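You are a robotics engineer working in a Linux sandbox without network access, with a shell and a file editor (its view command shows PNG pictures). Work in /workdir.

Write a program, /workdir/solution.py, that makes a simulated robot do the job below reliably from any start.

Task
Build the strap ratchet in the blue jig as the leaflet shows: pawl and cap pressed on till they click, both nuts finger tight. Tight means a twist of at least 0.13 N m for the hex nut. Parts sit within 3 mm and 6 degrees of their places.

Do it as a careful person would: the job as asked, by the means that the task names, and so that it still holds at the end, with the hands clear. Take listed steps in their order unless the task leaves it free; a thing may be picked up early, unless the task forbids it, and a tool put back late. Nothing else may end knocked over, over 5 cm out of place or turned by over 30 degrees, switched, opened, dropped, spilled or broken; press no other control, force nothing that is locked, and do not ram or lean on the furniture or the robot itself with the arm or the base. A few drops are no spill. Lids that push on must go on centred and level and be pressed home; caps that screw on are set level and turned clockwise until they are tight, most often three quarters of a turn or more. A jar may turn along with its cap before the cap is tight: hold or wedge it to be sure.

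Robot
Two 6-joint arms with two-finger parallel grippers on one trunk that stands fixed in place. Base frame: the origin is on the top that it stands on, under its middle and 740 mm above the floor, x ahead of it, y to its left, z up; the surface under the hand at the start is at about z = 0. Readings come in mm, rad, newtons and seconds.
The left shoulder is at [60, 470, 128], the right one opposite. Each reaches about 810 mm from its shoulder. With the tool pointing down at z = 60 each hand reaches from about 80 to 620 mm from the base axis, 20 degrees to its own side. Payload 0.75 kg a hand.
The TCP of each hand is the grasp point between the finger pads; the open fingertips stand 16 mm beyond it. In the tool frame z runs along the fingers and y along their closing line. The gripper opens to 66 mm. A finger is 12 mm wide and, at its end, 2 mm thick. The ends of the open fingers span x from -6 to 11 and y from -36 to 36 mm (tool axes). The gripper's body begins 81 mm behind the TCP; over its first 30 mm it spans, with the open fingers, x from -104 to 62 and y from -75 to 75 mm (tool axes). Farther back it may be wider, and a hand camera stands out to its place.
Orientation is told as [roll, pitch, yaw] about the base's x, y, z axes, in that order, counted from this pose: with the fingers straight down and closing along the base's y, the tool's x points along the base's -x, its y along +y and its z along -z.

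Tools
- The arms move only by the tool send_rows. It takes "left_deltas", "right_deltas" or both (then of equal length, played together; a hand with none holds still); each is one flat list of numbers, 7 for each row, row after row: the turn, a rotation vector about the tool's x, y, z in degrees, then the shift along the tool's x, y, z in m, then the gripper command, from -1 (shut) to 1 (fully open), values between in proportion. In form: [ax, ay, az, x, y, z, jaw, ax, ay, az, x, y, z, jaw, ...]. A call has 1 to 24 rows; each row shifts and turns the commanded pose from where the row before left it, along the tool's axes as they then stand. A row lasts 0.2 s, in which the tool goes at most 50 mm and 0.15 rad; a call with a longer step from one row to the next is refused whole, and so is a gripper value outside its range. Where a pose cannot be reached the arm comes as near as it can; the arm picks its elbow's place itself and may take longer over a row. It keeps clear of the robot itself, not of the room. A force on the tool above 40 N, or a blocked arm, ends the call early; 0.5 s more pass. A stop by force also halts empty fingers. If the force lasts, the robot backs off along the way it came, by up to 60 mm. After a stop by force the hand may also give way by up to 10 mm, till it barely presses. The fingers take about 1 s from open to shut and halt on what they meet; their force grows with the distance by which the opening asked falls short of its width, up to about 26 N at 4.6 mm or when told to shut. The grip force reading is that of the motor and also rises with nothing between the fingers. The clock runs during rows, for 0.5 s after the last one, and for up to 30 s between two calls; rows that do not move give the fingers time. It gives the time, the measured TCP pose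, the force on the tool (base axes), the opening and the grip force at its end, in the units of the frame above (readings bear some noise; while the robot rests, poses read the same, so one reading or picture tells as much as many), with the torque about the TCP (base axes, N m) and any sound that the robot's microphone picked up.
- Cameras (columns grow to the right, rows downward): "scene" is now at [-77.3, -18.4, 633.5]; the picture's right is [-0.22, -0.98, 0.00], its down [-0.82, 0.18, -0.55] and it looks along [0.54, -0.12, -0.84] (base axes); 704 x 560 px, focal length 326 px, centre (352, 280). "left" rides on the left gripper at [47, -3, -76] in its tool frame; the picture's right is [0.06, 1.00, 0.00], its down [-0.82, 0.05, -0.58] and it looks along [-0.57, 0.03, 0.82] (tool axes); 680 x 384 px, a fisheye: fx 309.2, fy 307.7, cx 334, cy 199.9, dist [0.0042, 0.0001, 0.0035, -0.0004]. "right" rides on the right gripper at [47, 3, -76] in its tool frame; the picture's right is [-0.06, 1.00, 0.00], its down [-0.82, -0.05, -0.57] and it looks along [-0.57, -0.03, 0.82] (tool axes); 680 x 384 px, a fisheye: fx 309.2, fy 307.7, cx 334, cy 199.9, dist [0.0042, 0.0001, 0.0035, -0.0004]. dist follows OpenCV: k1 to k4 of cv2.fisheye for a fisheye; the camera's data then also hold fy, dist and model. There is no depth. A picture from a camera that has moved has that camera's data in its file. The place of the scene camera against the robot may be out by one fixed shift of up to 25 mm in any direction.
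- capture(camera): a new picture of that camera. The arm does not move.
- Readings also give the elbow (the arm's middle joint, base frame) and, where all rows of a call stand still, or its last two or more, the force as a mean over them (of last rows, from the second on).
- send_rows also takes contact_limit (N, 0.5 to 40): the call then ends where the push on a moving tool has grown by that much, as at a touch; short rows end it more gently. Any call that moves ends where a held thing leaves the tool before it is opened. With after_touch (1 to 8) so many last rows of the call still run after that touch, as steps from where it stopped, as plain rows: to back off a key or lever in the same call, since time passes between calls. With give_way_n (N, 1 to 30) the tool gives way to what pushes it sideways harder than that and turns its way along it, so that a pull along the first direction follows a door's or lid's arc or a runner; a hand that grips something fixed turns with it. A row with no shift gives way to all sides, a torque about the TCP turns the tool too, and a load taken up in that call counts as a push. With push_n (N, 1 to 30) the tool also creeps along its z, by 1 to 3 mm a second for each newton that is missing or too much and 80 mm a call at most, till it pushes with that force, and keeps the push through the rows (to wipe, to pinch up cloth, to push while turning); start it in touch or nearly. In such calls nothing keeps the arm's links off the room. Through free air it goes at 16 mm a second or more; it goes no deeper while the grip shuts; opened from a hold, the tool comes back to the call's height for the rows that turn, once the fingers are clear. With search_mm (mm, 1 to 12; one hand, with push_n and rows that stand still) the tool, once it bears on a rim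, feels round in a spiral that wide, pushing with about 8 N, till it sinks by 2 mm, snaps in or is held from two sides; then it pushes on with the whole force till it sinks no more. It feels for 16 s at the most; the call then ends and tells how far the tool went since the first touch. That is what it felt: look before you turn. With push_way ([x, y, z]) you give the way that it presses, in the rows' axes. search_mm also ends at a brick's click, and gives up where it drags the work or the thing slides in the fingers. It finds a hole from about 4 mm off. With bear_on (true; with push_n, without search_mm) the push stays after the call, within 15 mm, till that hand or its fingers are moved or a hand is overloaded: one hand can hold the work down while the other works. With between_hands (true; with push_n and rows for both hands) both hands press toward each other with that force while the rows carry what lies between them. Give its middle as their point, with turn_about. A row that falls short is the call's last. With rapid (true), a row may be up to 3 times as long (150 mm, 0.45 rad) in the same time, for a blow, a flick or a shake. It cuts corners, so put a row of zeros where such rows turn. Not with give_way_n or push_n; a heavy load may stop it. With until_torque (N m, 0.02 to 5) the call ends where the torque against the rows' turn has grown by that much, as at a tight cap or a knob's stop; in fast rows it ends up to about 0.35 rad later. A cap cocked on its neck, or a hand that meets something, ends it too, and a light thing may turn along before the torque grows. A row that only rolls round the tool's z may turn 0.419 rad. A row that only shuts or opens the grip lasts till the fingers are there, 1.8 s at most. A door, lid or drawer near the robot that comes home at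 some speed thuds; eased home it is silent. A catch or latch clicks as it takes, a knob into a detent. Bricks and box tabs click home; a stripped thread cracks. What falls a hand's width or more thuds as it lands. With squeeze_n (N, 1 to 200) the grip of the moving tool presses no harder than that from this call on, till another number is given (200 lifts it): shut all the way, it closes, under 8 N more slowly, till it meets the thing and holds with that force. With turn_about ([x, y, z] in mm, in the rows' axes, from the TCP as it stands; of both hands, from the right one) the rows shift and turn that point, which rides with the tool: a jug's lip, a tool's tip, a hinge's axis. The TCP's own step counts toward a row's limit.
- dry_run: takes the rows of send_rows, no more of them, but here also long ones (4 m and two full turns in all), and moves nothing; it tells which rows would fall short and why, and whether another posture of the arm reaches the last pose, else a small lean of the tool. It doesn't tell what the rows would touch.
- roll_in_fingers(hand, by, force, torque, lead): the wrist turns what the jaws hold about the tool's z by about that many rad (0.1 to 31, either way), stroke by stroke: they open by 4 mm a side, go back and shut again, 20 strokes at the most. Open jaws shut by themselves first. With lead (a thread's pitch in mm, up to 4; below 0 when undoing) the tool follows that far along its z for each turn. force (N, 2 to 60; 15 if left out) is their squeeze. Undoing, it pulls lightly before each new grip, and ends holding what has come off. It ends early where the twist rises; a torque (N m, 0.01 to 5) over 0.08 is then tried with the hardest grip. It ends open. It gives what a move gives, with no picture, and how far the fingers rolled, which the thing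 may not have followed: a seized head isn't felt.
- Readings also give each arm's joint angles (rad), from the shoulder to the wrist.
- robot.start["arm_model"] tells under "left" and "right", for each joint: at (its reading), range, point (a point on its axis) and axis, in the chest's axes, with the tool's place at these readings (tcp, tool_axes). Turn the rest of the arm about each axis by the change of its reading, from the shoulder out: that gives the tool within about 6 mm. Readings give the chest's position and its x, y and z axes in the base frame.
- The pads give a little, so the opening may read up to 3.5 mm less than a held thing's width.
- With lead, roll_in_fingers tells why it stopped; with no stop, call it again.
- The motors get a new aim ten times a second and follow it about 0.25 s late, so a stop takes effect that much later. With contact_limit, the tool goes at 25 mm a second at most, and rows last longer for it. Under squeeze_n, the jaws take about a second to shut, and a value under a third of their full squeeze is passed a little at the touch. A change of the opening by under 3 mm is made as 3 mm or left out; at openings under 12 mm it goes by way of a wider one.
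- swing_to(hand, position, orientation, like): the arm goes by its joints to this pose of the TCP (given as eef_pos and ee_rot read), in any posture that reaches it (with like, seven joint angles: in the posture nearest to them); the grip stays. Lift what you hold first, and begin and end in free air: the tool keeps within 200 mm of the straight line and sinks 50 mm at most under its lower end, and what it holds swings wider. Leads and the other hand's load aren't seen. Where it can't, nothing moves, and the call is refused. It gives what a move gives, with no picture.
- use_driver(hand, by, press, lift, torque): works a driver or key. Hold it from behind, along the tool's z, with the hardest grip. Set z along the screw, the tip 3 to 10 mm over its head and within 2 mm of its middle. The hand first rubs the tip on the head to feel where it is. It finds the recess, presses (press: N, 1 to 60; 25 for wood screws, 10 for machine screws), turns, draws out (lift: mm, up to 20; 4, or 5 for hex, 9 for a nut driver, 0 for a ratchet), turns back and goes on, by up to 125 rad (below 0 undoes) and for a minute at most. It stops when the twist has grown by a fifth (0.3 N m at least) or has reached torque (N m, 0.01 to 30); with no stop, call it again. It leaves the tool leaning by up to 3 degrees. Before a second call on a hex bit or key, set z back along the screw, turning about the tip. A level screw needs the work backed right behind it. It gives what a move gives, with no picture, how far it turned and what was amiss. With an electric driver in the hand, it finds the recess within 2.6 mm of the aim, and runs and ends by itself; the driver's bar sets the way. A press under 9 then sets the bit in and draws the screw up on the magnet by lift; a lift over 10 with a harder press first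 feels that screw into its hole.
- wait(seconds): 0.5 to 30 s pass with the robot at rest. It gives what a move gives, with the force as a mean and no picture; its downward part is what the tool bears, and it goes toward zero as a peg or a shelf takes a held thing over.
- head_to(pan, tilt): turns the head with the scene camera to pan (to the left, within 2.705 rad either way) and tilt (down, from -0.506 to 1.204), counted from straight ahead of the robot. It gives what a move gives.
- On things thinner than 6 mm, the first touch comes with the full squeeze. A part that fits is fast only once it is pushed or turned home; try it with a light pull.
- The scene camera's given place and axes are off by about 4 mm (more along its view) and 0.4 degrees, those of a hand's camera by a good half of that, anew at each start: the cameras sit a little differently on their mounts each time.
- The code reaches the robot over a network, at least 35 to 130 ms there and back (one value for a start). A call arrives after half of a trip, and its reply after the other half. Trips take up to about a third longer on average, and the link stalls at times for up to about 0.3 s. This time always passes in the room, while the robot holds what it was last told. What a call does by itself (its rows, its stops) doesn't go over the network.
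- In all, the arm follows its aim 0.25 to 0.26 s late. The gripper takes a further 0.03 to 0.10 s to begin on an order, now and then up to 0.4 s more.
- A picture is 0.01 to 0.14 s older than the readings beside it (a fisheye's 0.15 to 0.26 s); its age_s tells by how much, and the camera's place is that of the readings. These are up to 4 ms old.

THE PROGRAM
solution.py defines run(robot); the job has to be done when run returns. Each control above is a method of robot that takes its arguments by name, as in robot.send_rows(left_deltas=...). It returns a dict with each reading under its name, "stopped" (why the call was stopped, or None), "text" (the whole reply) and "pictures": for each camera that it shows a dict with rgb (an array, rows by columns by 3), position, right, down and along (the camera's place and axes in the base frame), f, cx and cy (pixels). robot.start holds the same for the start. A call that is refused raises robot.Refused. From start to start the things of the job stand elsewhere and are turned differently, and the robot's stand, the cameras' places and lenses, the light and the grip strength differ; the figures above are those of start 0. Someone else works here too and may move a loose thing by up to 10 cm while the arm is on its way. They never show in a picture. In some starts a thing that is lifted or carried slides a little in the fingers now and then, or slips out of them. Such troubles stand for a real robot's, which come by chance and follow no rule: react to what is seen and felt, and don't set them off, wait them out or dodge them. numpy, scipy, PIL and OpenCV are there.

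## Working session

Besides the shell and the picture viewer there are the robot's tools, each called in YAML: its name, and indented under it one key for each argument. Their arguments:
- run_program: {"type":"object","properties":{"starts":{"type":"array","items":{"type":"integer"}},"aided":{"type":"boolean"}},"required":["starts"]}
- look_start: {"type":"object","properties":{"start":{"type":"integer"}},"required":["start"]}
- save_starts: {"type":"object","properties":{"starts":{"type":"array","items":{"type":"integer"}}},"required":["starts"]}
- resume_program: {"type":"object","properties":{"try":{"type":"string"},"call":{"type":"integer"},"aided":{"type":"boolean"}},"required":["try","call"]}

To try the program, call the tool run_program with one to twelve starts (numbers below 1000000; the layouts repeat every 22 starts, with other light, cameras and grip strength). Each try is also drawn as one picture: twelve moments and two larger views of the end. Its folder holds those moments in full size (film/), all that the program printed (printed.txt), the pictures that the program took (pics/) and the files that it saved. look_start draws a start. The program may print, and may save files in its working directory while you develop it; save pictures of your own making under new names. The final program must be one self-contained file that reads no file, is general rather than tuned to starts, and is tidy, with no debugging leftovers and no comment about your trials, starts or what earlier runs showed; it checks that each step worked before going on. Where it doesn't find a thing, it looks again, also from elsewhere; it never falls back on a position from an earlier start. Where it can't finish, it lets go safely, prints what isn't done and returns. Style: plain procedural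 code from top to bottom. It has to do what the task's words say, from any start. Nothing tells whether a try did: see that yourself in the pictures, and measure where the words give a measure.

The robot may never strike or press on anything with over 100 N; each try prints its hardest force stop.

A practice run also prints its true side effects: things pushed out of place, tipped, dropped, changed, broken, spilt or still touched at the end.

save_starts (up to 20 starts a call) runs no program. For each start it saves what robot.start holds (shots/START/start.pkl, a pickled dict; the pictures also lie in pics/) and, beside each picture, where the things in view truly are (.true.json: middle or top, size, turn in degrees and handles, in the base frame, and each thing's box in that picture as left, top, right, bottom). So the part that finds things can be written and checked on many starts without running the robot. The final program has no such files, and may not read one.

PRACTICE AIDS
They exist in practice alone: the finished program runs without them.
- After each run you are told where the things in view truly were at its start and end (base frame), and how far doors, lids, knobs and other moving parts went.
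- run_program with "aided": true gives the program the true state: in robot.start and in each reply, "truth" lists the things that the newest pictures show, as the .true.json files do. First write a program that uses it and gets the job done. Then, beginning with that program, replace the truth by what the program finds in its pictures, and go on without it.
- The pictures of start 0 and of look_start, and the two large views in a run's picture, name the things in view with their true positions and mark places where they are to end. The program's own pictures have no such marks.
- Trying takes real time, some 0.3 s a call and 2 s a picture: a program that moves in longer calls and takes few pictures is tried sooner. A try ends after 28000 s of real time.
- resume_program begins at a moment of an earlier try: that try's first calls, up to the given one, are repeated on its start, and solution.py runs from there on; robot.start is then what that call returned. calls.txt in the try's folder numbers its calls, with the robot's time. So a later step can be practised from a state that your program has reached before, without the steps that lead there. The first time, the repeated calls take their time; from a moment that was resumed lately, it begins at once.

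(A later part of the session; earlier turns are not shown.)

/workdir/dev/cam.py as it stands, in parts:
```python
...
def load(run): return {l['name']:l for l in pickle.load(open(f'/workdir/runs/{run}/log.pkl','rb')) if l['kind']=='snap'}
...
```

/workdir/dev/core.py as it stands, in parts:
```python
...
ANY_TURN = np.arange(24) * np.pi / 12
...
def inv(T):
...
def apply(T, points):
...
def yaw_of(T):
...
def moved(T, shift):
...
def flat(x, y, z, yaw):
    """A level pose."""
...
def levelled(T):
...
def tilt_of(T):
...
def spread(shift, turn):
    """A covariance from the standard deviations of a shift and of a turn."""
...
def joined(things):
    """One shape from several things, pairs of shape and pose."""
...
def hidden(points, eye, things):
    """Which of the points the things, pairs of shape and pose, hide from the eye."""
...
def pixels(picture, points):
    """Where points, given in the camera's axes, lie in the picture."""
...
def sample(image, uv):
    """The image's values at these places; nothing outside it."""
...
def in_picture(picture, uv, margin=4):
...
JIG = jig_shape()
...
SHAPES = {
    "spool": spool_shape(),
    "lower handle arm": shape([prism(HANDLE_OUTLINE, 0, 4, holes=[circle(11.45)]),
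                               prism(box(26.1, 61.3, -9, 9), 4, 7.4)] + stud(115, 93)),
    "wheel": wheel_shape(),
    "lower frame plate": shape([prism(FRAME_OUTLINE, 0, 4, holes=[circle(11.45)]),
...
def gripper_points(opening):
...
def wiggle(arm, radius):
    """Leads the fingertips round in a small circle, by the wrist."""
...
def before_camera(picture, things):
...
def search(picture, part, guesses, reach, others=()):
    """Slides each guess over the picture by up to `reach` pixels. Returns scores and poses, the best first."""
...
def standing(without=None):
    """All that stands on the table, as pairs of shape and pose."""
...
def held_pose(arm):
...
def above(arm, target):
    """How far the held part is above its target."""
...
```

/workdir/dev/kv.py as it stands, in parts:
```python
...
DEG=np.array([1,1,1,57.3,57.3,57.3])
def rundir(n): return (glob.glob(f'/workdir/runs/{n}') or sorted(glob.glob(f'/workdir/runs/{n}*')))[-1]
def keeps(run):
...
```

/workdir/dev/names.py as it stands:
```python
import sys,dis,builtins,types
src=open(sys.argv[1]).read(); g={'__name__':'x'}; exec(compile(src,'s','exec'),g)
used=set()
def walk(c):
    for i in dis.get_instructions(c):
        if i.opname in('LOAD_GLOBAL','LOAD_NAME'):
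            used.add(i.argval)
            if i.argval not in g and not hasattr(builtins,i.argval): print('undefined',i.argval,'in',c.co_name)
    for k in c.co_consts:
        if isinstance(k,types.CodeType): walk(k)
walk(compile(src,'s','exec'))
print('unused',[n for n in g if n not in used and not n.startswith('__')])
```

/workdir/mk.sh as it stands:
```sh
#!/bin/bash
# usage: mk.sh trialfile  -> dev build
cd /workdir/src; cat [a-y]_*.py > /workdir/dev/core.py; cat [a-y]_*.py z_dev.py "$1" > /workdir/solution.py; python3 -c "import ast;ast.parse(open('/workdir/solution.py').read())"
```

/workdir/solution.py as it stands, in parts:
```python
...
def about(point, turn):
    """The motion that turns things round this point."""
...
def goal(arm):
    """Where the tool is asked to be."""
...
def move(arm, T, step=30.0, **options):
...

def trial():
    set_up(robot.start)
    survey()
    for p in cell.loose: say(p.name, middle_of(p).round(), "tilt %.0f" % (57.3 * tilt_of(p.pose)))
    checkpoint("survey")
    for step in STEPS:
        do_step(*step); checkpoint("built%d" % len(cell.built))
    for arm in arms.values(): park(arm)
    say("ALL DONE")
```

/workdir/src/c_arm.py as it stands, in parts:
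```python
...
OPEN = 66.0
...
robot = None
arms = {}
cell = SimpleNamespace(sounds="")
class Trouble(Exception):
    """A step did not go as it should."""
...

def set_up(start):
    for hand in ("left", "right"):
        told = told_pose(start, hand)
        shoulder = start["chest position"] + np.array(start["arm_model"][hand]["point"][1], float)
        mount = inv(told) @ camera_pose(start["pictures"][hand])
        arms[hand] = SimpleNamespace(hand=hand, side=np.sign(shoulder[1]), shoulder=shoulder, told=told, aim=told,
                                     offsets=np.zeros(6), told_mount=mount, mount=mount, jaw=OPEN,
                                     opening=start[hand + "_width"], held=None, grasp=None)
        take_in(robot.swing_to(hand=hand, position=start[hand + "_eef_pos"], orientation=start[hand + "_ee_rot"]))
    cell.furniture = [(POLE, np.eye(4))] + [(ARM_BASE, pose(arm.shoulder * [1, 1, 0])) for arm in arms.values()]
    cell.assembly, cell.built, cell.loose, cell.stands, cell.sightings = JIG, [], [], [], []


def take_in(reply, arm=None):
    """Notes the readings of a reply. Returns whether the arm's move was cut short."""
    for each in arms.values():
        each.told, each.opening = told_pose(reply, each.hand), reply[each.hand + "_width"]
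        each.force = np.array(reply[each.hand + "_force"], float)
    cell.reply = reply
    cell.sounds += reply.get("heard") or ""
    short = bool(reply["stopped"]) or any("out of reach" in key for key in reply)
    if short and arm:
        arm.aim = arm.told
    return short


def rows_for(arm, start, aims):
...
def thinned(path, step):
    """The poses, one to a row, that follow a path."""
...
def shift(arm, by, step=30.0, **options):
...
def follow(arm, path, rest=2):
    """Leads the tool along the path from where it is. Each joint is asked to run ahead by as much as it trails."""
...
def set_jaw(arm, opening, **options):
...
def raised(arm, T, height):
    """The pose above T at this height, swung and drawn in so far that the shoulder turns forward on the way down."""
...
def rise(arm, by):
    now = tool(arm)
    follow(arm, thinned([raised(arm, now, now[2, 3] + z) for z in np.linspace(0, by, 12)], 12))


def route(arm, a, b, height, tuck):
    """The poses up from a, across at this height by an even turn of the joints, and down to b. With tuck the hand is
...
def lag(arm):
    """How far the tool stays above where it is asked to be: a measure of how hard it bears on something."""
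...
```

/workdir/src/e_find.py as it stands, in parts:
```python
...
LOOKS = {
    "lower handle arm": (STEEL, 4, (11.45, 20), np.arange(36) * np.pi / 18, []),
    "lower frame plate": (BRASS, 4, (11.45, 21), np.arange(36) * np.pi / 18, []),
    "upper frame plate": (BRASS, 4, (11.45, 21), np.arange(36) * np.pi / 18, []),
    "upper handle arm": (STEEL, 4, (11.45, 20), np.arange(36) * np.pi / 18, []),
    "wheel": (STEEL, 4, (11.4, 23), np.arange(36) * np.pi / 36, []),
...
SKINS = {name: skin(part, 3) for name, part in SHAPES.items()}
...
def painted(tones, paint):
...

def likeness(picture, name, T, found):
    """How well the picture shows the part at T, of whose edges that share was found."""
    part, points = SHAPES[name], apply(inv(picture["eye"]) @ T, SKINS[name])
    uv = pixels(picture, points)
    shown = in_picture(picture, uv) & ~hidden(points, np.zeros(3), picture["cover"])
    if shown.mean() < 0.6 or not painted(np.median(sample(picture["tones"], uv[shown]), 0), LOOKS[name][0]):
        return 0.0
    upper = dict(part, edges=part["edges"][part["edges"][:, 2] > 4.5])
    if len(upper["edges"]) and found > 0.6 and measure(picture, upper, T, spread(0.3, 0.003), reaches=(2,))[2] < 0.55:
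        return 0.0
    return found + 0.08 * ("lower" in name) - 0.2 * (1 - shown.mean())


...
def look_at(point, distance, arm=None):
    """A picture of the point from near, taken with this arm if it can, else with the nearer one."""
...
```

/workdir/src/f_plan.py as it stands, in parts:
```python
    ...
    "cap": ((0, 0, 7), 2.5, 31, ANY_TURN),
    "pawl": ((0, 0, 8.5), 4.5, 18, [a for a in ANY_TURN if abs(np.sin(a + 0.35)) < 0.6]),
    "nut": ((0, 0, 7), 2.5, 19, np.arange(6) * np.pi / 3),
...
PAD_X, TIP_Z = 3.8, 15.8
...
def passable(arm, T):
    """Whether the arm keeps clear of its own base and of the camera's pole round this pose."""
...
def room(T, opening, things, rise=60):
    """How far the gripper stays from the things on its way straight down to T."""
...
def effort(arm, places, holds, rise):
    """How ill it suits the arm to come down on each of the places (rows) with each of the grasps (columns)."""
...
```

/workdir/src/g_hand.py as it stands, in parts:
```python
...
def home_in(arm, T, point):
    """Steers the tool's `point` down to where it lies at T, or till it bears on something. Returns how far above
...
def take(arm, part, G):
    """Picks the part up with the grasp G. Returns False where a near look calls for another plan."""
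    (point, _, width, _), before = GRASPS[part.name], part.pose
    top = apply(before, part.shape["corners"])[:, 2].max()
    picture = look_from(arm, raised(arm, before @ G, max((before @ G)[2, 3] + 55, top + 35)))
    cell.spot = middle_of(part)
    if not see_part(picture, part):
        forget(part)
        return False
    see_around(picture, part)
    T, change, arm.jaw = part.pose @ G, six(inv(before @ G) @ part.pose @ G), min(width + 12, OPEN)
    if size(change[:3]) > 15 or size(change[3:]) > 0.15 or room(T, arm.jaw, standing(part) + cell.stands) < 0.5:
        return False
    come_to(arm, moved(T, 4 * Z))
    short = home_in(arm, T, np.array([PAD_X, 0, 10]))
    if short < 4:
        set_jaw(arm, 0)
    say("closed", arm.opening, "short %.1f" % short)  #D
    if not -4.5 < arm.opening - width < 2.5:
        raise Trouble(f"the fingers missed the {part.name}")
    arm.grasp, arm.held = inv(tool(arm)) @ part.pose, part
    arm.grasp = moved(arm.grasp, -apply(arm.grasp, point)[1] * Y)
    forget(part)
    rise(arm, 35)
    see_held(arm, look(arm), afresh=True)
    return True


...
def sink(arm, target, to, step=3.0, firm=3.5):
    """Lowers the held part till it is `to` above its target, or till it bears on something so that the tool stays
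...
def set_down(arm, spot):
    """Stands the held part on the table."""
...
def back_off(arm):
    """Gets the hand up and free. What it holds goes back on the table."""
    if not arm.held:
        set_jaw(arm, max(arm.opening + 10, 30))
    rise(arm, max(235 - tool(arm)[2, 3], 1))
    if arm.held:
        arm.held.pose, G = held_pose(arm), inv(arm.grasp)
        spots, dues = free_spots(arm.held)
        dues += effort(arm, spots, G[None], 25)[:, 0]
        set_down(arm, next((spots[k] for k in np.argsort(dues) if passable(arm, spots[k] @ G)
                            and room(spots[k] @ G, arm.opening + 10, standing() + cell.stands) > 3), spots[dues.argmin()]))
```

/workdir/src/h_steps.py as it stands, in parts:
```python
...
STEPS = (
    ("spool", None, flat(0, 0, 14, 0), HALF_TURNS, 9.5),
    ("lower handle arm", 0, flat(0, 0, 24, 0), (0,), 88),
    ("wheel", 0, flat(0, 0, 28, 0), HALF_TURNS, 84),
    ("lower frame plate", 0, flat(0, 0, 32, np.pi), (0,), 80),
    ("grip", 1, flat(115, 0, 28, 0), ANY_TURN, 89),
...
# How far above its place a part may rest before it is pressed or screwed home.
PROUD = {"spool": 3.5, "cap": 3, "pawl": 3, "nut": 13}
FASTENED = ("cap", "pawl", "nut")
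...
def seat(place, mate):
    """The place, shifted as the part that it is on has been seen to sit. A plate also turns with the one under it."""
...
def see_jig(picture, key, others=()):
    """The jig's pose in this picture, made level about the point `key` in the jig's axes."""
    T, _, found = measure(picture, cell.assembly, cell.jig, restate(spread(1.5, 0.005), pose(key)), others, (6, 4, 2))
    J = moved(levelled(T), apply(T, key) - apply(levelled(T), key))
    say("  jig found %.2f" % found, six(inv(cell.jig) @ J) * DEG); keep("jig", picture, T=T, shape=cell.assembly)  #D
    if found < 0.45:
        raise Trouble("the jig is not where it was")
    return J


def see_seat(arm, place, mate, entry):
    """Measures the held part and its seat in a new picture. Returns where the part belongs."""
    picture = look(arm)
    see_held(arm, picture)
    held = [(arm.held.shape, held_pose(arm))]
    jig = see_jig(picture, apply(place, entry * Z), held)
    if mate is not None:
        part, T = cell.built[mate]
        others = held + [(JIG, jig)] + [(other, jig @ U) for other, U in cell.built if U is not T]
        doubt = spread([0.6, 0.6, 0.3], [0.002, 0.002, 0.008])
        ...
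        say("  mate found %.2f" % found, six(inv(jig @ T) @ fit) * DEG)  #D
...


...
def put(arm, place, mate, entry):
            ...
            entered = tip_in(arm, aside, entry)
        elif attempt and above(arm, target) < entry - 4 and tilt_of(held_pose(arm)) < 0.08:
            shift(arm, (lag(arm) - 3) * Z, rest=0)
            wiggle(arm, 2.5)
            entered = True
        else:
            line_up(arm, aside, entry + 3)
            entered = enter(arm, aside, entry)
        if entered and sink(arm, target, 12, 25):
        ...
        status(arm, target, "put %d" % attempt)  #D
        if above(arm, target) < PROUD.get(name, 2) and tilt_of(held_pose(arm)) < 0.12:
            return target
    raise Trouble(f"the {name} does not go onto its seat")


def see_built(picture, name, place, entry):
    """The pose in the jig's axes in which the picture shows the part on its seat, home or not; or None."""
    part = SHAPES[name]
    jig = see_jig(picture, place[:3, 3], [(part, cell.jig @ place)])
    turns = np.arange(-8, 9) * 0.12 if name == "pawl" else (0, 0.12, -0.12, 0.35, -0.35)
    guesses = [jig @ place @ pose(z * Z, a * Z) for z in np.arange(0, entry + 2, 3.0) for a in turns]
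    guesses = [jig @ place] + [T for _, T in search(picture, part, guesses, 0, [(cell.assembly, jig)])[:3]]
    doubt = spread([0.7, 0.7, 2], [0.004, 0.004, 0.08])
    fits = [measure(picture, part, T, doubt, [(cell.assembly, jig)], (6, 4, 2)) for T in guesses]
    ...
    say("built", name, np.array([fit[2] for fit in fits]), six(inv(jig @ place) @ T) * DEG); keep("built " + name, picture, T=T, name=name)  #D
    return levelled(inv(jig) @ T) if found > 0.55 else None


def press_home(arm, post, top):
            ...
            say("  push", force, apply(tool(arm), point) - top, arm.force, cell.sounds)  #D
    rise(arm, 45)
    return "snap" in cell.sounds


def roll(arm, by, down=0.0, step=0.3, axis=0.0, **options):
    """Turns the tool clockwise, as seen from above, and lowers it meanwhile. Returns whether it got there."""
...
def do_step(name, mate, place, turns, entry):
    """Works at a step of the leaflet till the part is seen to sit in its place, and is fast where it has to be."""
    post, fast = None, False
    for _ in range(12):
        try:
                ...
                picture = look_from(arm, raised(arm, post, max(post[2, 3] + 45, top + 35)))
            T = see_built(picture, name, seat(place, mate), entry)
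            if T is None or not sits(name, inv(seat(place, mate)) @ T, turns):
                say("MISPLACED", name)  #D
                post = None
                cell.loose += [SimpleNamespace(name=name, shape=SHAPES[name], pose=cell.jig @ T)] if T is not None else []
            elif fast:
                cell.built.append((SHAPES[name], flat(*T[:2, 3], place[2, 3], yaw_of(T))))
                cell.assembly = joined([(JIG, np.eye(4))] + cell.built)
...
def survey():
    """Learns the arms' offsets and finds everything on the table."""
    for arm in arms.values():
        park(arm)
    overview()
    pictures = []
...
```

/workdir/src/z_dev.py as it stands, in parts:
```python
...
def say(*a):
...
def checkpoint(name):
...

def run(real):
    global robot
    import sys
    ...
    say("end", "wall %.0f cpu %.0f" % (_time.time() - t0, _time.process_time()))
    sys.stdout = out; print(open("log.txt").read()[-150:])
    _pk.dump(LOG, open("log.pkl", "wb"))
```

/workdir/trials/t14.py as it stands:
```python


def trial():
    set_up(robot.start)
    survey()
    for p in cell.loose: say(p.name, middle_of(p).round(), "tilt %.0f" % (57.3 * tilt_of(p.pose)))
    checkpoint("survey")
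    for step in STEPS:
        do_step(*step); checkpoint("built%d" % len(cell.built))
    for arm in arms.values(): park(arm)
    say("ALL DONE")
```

View /tmp/m.png

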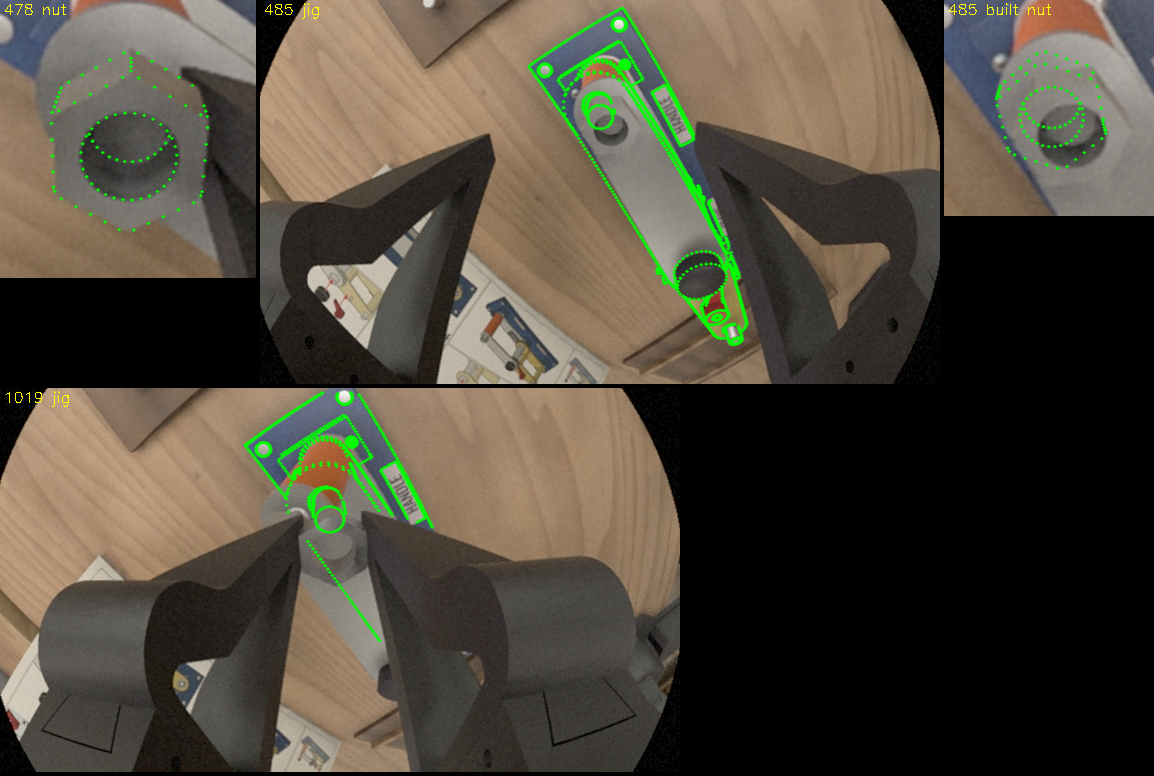

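```bash
cd /workdir && cat > dev/slides.py <<'EOF'
import sys,re,glob
import numpy as np
for run in sorted(sum([glob.glob('/workdir/runs/%s*/log.txt'%a) for a in sys.argv[1:]],[])):
    out=[];k=0;name=''
    for l in open(run):
        if '=====' in l: name=l.split('=====')[1].split(' plan')[0].strip(); k=0
        m=re.search(r'\[(\d+) .*held found (\S+) \[(.*?)\]',l)
        if m:
            v=np.array(m.group(3).split(),float); k+=1
            if k==2 and (np.abs(v[:3]).max()>1 or np.abs(v[3:]).max()>2): out.append('%s %s %s'%(m.group(1),name,v.round(1)))
        if 'slipped' in l: out.append(l.strip())
    print(run.split('/')[3],out)
EOF
python3 dev/slides.py 037 039
```

```text
037_start1 ['660 pawl [-0.2  0.1  0.4  0.   0.2 -2.6]']
037_start17 []
037_start2 ['[110 216s] TROUBLE the spool slipped out of the fingers']
039_start1 ['536 nut [ 0.1 -0.  -0.3 -0.4 -2.5  0.7]']
039_start12 ['460 nut [ 0.6  0.  -0.9 -0.5 -4.1 -0.7]']
039_start17 []
039_start5 ['161 wheel [-0.   0.   0.1 -0.1 -0.2 -3.4]', '[183 314s] TROUBLE the wheel slipped out of the fingers']
```

```bash
cd /workdir && python3 - <<'EOF'
import re
def sub(path, old, new, count=1):
    s=open(path).read(); assert s.count(old)>=1, (path, old[:60]); open(path,'w').write(s.replace(old,new) if count==0 else s.replace(old,new,count))
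c='src/c_arm.py'
sub(c,'''def set_up(start):
    for hand in ("left", "right"):''','''def set_up(start):
    cell.reply = start
    for hand in ("left", "right"):''')
sub(c,'''        take_in(robot.swing_to(hand=hand, position=start[hand + "_eef_pos"], orientation=start[hand + "_ee_rot"]))
    cell.furniture''','''    for arm in arms.values():
        aim_anew(arm)
    cell.furniture''')
sub(c,'''        arm.aim = arm.told
    return short

''','''        arm.aim, arm.unsure = arm.told, True
    return short


def aim_anew(arm):
    """Asks for the pose that is read. After a stop or a push it is not known to the millimetre what was asked last."""
    position, orientation = cell.reply[arm.hand + "_eef_pos"], cell.reply[arm.hand + "_ee_rot"]
    arm.aim, arm.unsure = arm.told, False
    take_in(robot.swing_to(hand=arm.hand, position=position, orientation=orientation,
                           like=cell.reply[arm.hand + "_joint angles"]))

''')
sub(c,'''    follow(arm, thinned([raised(arm, now, now[2, 3] + z) for z in np.linspace(0, by, 12)], 12))
''','''    follow(arm, thinned([raised(arm, now, now[2, 3] + z) for z in np.linspace(0, by, 12)], 12))
    if arm.unsure:
        aim_anew(arm)
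''')
sub('src/f_plan.py','[a for a in ANY_TURN if abs(np.sin(a + 0.35)) < 0.6]','[a for a in ANY_TURN if np.cos(a + 0.35) < -0.8]')
g='src/g_hand.py'
sub(g,'''    short = home_in(arm, T, np.array([PAD_X, 0, 10]))
    if short < 4:
        set_jaw(arm, 0)
''','''    short, arm.grasp = home_in(arm, T, np.array([PAD_X, 0, 10])), inv(G)
    if short < 4:
        if apply(T, gripper_points(0))[:, 2].min() < 1:
            sink(arm, part.pose, -5, 2.5, 2)
            shift(arm, max(lag(arm) - 1, 0) * Z, rest=0)
        set_jaw(arm, 0)
''')
sub(g,'''        dues += effort(arm, spots, G[None], 25)[:, 0]
        set_down(arm, next((spots[k] for k in np.argsort(dues) if passable(arm, spots[k] @ G)
                            and room(spots[k] @ G, arm.opening + 10, standing() + cell.stands) > 3), spots[dues.argmin()]))''',
'''        spots = spots[np.argsort(dues + effort(arm, spots, G[None], 25)[:, 0])[:60]]
        set_down(arm, next((spot for spot in spots if room(moved(spot @ G, 8 * Z), OPEN, standing() + cell.stands) > 3
                            and passable(arm, spot @ G)), spots[0]))''')
h='src/h_steps.py'
sub(h,'PROUD = {"spool": 3.5, "cap": 3, "pawl": 3, "nut": 13}','PROUD = {"spool": 3.5, "cap": 4, "pawl": 4.5, "nut": 13.3}')
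sub(h,'''    """The jig's pose in this picture, made level about the point `key` in the jig's axes."""''','''    """The jig's pose in this picture: as it shows, and made level about the point `key` in the jig's axes."""''')
sub(h,'''        raise Trouble("the jig is not where it was")
    return J
''','''        raise Trouble("the jig is not where it was")
    return T, J
''')
sub(h,'jig = see_jig(picture, apply(place, entry * Z), held)','jig = see_jig(picture, apply(place, entry * Z), held)[1]')
sub(h,'''    jig = see_jig(picture, place[:3, 3], [(part, cell.jig @ place)])
''','''    jig = see_jig(picture, place[:3, 3], [(part, cell.jig @ place)])[0]
''')
sub(h,'''search(picture, part, guesses, 0, [(cell.assembly, jig)])[:3]]
    doubt = spread([0.7, 0.7, 2], [0.004, 0.004, 0.08])''','''search(picture, part, guesses, 8, [(cell.assembly, jig)])[:3]]
    doubt = spread([1.2, 1.2, 2], [0.01, 0.01, 0.08])''')
sub(h,'''            arm.aim = arm.told
            say("  push"''','''            arm.unsure = True
            say("  push"''')
sub(h,'''    rise(arm, 45)
    return "snap" in cell.sounds''','''    rise(arm, 70)
    return "snap" in cell.sounds''')
EOF
./mk.sh /workdir/trials/t14.py; cat > dev/bt.py <<'EOF'
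"""replays see_built on kept pictures: present (own) and absent (picture of the seat before the part is on)"""
import sys; sys.path.insert(0,'/workdir/dev')
from kv import *
core.keep=lambda *a,**k:None; core.DEG=DEG
for run in sys.argv[1:]:
    K=keeps(run); cks={}
    for f in glob.glob(rundir(run)+'/ck_*.pkl'):
        if 'built' in f or 'survey' in f: d=pickle.load(open(f,'rb')); cks[d['n']]=d
    for p in K:
        if not p['tag'].startswith('built'): continue
        d=cks[max(n for n in cks if n<p['n'])]; cell.__dict__.update(d['cell'].__dict__)
        k=len(cell.built); out=[]
        for j in (k,k+1):
            if j>=len(STEPS): continue
            name,mate,place,turns,entry=STEPS[j]
            if j>k:
                cell.built=cell.built+[(SHAPES[STEPS[k][0]],seat(STEPS[k][2],STEPS[k][1]))]; cell.assembly=joined([(JIG,np.eye(4))]+cell.built)
            S=[]; core.say=lambda *a:S.append(a)
            try: see_built(p,name,seat(place,mate),entry)
            except Trouble as t: S.append(('',name,np.zeros(1),np.zeros(6)))
            out.append('%s %.2f'%(name[:7],S[-1][2].max())+(' %s'%S[-1][3][[0,1,2,5]].round(1) if j==k else ''))
        print(run,p['n'],'jig',S[0][0][-4:],' | absent '.join(out))
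EOF
python3 dev/bt.py 039_start17 039_start12 039_start1
```

```text
039_start17 129 jig 0.88 spool 0.91 [ 0.  -0.  -0.1  1.8] | absent lower h 0.40
039_start17 181 jig 0.87 lower h 0.93 [ 0.4 -0.1  0.2 -0.2] | absent wheel 0.31
039_start17 207 jig 0.86 wheel 0.81 [-0.4  0.   1.1  0.9] | absent lower f 0.33
039_start17 234 jig 0.91 lower f 0.97 [ 0.2 -0.1 -0.2  0.1] | absent grip 0.38
039_start17 268 jig 0.69 grip 0.88 [-2.5  2.2 -0.1  6.4] | absent sleeve 0.92
039_start12 124 jig 0.93 spool 0.92 [ 0.7  0.5 -0.6 -0.7] | absent lower h 0.22
039_start12 162 jig 0.90 lower h 0.97 [-0.3 -0.9  0.4  0.5] | absent wheel 0.00
039_start12 193 jig 0.79 wheel 0.87 [-0.4  0.5  1.1  0.5] | absent lower f 0.35
039_start12 222 jig 0.88 lower f 0.99 [-0.4  0.2  0.1  0.3] | absent grip 0.31
039_start12 249 jig 0.80 grip 0.94 [-1.2  0.5 -0.8 -0.6] | absent sleeve 0.76
039_start12 283 jig 0.72 sleeve 1.00 [ 0.   0.4 -0.5  1.7] | absent upper f 0.28
039_start12 306 jig 0.86 upper f 0.98 [-0.5 -0.5 -0.3 -0.4] | absent wheel 0.40
039_start12 336 jig 0.84 wheel 0.94 [-0.8  0.4 -0.1  0.5] | absent upper h 0.36
039_start12 366 jig 0.86 upper h 0.97 [ 1.3  1.  -0.5 -0.2] | absent cap 0.00
039_start12 398 jig 0.84 cap 0.89 [-1.7 -0.4  1.4  0. ] | absent pawl 0.32
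039_start12 407 jig 0.87 cap 0.98 [-1.1  0.2  0.7  0.6] | absent pawl 0.19
039_start12 435 jig 0.71 pawl 0.96 [-0.2 -0.1  1.2  0.5] | absent nut 0.00
039_start12 449 jig 0.73 pawl 0.95 [-0.8 -0.2  0.5 -1.1] | absent nut 0.00
039_start12 485 jig 0.46 nut 0.63 [-2.9 -2.9 17.3  5.4] | absent nut 0.50
039_start1 153 jig 0.90 spool 0.96 [-0.3 -0.3  0.1 -1. ] | absent lower h 0.24
039_start1 185 jig 0.86 lower h 0.91 [1.2 0.1 1.1 0.2] | absent wheel 0.31
039_start1 217 jig 0.75 wheel 0.83 [-0.1  0.6  0.9  1.5] | absent lower f 0.30
039_start1 244 jig 0.87 lower f 0.95 [0.1 0.4 0.6 0.1] | absent grip 0.34
039_start1 273 jig 0.74 grip 0.93 [-1.1  0.9  0.2  0.5] | absent sleeve 0.59
039_start1 306 jig 0.72 sleeve 0.93 [ 0.7  1.2 -0.1  1. ] | absent upper f 0.21
039_start1 327 jig 0.90 upper f 0.97 [0.2 0.2 0.6 0.2] | absent wheel 0.41
039_start1 354 jig 0.81 wheel 0.79 [-0.6  0.1 -0.   1.5] | absent upper h 0.38
039_start1 391 jig 0.87 upper h 0.90 [1.1 0.1 0.4 0.3] | absent cap 0.40
039_start1 418 jig 0.80 cap 0.89 [-0.1  0.2  0.5  1.8] | absent pawl 0.37
039_start1 430 jig 0.71 cap 0.86 [-0.2  1.1 -0.3  0.6] | absent pawl 0.36
039_start1 461 jig 0.63 pawl 0.95 [ -0.2  -0.3   1.4 -10.7] | absent nut 0.00
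039_start1 485 jig 0.66 pawl 0.96 [ 0.  -0.2  3.7 42.5] | absent nut 0.00
039_start1 508 jig 0.78 pawl 0.93 [-0.2 -0.2  1.2 -0.6] | absent nut 0.44
039_start1 515 jig 0.73 pawl 0.95 [-0.1 -0.1  1.1 -0.9] | absent nut 0.47
039_start1 1088 jig 0.81 nut 0.80 [-0.6 -0.1  3.3  4.4] | absent nut 0.00
039_start1 1251 jig 0.77 nut 0.88 [-0.5 -0.8  6.1 18.5]
039_start1 1260 jig 0.77 nut 0.86 [-0.8 -1.4  7.2 18.3]
039_start1 1306 jig 0.76 nut 0.91 [-0.3  0.   1.   2.5]
```

```bash
cd /workdir && python3 - <<'EOF'
def sub(path, old, new, count=1):
    s=open(path).read(); assert s.count(old)>=1, (path, old[:60]); open(path,'w').write(s.replace(old,new,count))
e='src/e_find.py'
sub(e,'''def likeness(picture, name, T, found):
    """How well the picture shows the part at T, of whose edges that share was found."""
    part, points = SHAPES[name], apply(inv(picture["eye"]) @ T, SKINS[name])
    uv = pixels(picture, points)
    shown = in_picture(picture, uv) & ~hidden(points, np.zeros(3), picture["cover"])
    if shown.mean() < 0.6 or not painted(np.median(sample(picture["tones"], uv[shown]), 0), LOOKS[name][0]):
        return 0.0
''','''def paint_shows(picture, name, T, others=()):
    """The share of the part at T that is in view, if the picture has the part's paint there; else 0."""
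    points = apply(inv(picture["eye"]) @ T, SKINS[name])
    uv = pixels(picture, points)
    shown = in_picture(picture, uv) & ~hidden(points, np.zeros(3), before_camera(picture, others))
    return shown.any() and shown.mean() * painted(np.median(sample(picture["tones"], uv[shown]), 0), LOOKS[name][0])


def likeness(picture, name, T, found):
    """How well the picture shows the part at T, of whose edges that share was found."""
    part, shown = SHAPES[name], paint_shows(picture, name, T)
    if shown < 0.6:
        return 0.0
''')
sub(e,'0.2 * (1 - shown.mean())','0.2 * (1 - shown)')
h='src/h_steps.py'
sub(h,'''    return levelled(inv(jig) @ T) if found > 0.55 else None
''','''    say("   paint", paint_shows(picture, name, T, [(cell.assembly, jig)]))  #D
    return levelled(inv(jig) @ T) if found > 0.58 and paint_shows(picture, name, T, [(cell.assembly, jig)]) else None
''')
sub(h,'''        elif attempt and above(arm, target) < entry - 4 and tilt_of(held_pose(arm)) < 0.08:
            shift(arm, (lag(arm) - 3) * Z, rest=0)
            wiggle(arm, 2.5)
            entered = True
''','''        elif attempt and above(arm, target) < entry - 4 and tilt_of(held_pose(arm)) < 0.08:
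            shift(arm, (lag(arm) - 3) * Z, rest=0)
            roll(arm, yaw_of(inv(target) @ held_pose(arm)), rest=0)
            entered = above(arm, target) > PROUD.get(name, 2)
            if entered:
                wiggle(arm, 2.5)
''')
sub(h,'''        if above(arm, target) < PROUD.get(name, 2) and tilt_of(held_pose(arm)) < 0.12:
''','''        off = inv(target) @ held_pose(arm)
        if off[2, 3] < PROUD.get(name, 2) and tilt_of(off) < 0.12 and (abs(yaw_of(off)) < 0.06 or name != "pawl"):
''')
sub(h,'''            T = see_built(picture, name, seat(place, mate), entry)
            if T is None or''','''            T = see_built(picture, name, seat(place, mate), entry)
            if T is None:
                picture = look_at(apply(cell.jig @ place, SHAPES[name]["middle"]), 190, arm) or picture
                T = see_built(picture, name, seat(place, mate), entry)
            if T is None or''')
sub(h,'flat(*T[:2, 3], place[2, 3], yaw_of(T))','flat(*seat(place, mate)[:3, 3], yaw_of(T))')
EOF
./mk.sh /workdir/trials/t14.py; sed -i "s/out.append('%s %.2f'%(name\[:7\],S\[-1\]\[2\].max())+(' %s'%S\[-1\]\[3\]\[\[0,1,2,5\]\].round(1) if j==k else ''))/out.append('%s %.2f p%.1f'%(name[:7],S[-2][2].max(),S[-1][1]))/; s/S.append(('',name,np.zeros(1),np.zeros(6)))/S+=[('',name,np.zeros(1),np.zeros(6)),('',0)]/" dev/bt.py; python3 dev/bt.py 039_start17 039_start12 039_start1 | awk '{$1="";print}' | paste - - | cut -c1-200
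```

```text
 129 jig 0.88 spool 0.91 p0.8 | absent lower h 0.40 p0.0	 181 jig 0.87 lower h 0.93 p0.9 | absent wheel 0.31 p0.0
 207 jig 0.86 wheel 0.81 p0.7 | absent lower f 0.33 p0.0	 234 jig 0.91 lower f 0.97 p0.5 | absent grip 0.38 p0.0
 268 jig 0.69 grip 0.88 p0.8 | absent sleeve 0.92 p0.0	 124 jig 0.93 spool 0.92 p0.9 | absent lower h 0.22 p0.0
 162 jig 0.90 lower h 0.97 p0.7 | absent wheel 0.00 p0.0	 193 jig 0.79 wheel 0.87 p0.6 | absent lower f 0.35 p0.0
 222 jig 0.88 lower f 0.99 p0.6 | absent grip 0.31 p0.0	 249 jig 0.80 grip 0.94 p0.8 | absent sleeve 0.76 p0.0
 283 jig 0.72 sleeve 1.00 p0.6 | absent upper f 0.28 p0.0	 306 jig 0.86 upper f 0.98 p0.8 | absent wheel 0.40 p0.5
 336 jig 0.84 wheel 0.94 p0.7 | absent upper h 0.36 p0.2	 366 jig 0.86 upper h 0.97 p0.7 | absent cap 0.00 p0.0
 398 jig 0.84 cap 0.89 p0.9 | absent pawl 0.32 p0.0	 407 jig 0.87 cap 0.98 p0.9 | absent pawl 0.19 p0.0
 435 jig 0.71 pawl 0.96 p0.8 | absent nut 0.00 p0.0	 449 jig 0.73 pawl 0.95 p0.9 | absent nut 0.00 p0.0
 485 jig 0.46 nut 0.63 p1.0 | absent nut 0.50 p0.7	 153 jig 0.90 spool 0.96 p1.0 | absent lower h 0.24 p0.0
 185 jig 0.86 lower h 0.91 p0.7 | absent wheel 0.31 p0.1	 217 jig 0.75 wheel 0.83 p0.7 | absent lower f 0.30 p0.0
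 244 jig 0.87 lower f 0.95 p0.6 | absent grip 0.34 p0.0	 273 jig 0.74 grip 0.93 p0.8 | absent sleeve 0.59 p0.0
 306 jig 0.72 sleeve 0.93 p0.7 | absent upper f 0.21 p0.0	 327 jig 0.90 upper f 0.97 p0.8 | absent wheel 0.41 p0.0
 354 jig 0.81 wheel 0.79 p0.7 | absent upper h 0.38 p0.2	 391 jig 0.87 upper h 0.90 p0.8 | absent cap 0.40 p0.0
 418 jig 0.80 cap 0.89 p0.9 | absent pawl 0.37 p0.0	 430 jig 0.71 cap 0.86 p0.9 | absent pawl 0.36 p0.0
 461 jig 0.63 pawl 0.95 p1.0 | absent nut 0.00 p0.0	 485 jig 0.66 pawl 0.96 p1.0 | absent nut 0.00 p0.0
 508 jig 0.78 pawl 0.93 p1.0 | absent nut 0.44 p0.8	 515 jig 0.73 pawl 0.95 p1.0 | absent nut 0.47 p0.7
 1088 jig 0.81 nut 0.80 p0.9 | absent nut 0.00 p0.0	 1251 jig 0.77 nut 0.88 p0.9
 1260 jig 0.77 nut 0.86 p0.9	 1306 jig 0.76 nut 0.91 p0.8
```

```bash
cd /workdir && python3 - <<'EOF'
def sub(path, old, new, count=1):
    s=open(path).read(); assert s.count(old)>=1, (path, old[:60]); open(path,'w').write(s.replace(old,new,count))
h='src/h_steps.py'
sub(h,'''            shift(arm, (lag(arm) - 3) * Z, rest=0)
            roll(arm, yaw_of(inv(target) @ held_pose(arm)), rest=0)
''','''            back = about(held_pose(arm)[:3, 3], yaw_of(inv(held_pose(arm)) @ target) * Z)
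            move(arm, moved(back @ goal(arm), (lag(arm) - 3) * Z))
''')
sub(h,'''    post, fast = None, False
    for _ in range(12):''','''    post, fast = None, False
    for _ in range(10):''')
open('src/i_run.py','w').write('''

def run(machine):
    global robot
    robot = machine
    set_up(robot.start)
    try:
        survey()
        checkpoint("survey")  #D
        for step in STEPS:
            do_step(*step)
            checkpoint("built%d" % len(cell.built))  #D
        print("The ratchet is built.")
    except Exception as trouble:
        import traceback; print(traceback.format_exc())  #D
        print(f"Stopped: {trouble}. Not done: " + ", ".join(step[0] for step in STEPS[len(cell.built):]) + ".")
    for arm, action in product(arms.values(), (back_off, park)):
        try:
            action(arm)
        except (Trouble, robot.Refused) as trouble:
            print(f"The {arm.hand} hand may not be clear: {trouble}.")
''')
z='src/z_dev.py'
sub(z,'''def run(real):
    global robot''','''final_run = run


def run(real):
    global robot''')
open('trials/t16.py','w').write('''

def trial():
    final_run(robot)
''')
sub(z,'print(open("log.txt").read()[-150:])','print(open("log.txt").read()[-130:])')
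EOF
./mk.sh /workdir/trials/t16.py && python3 dev/names.py solution.py
```

```text
unused ['_os', 'restore']
```

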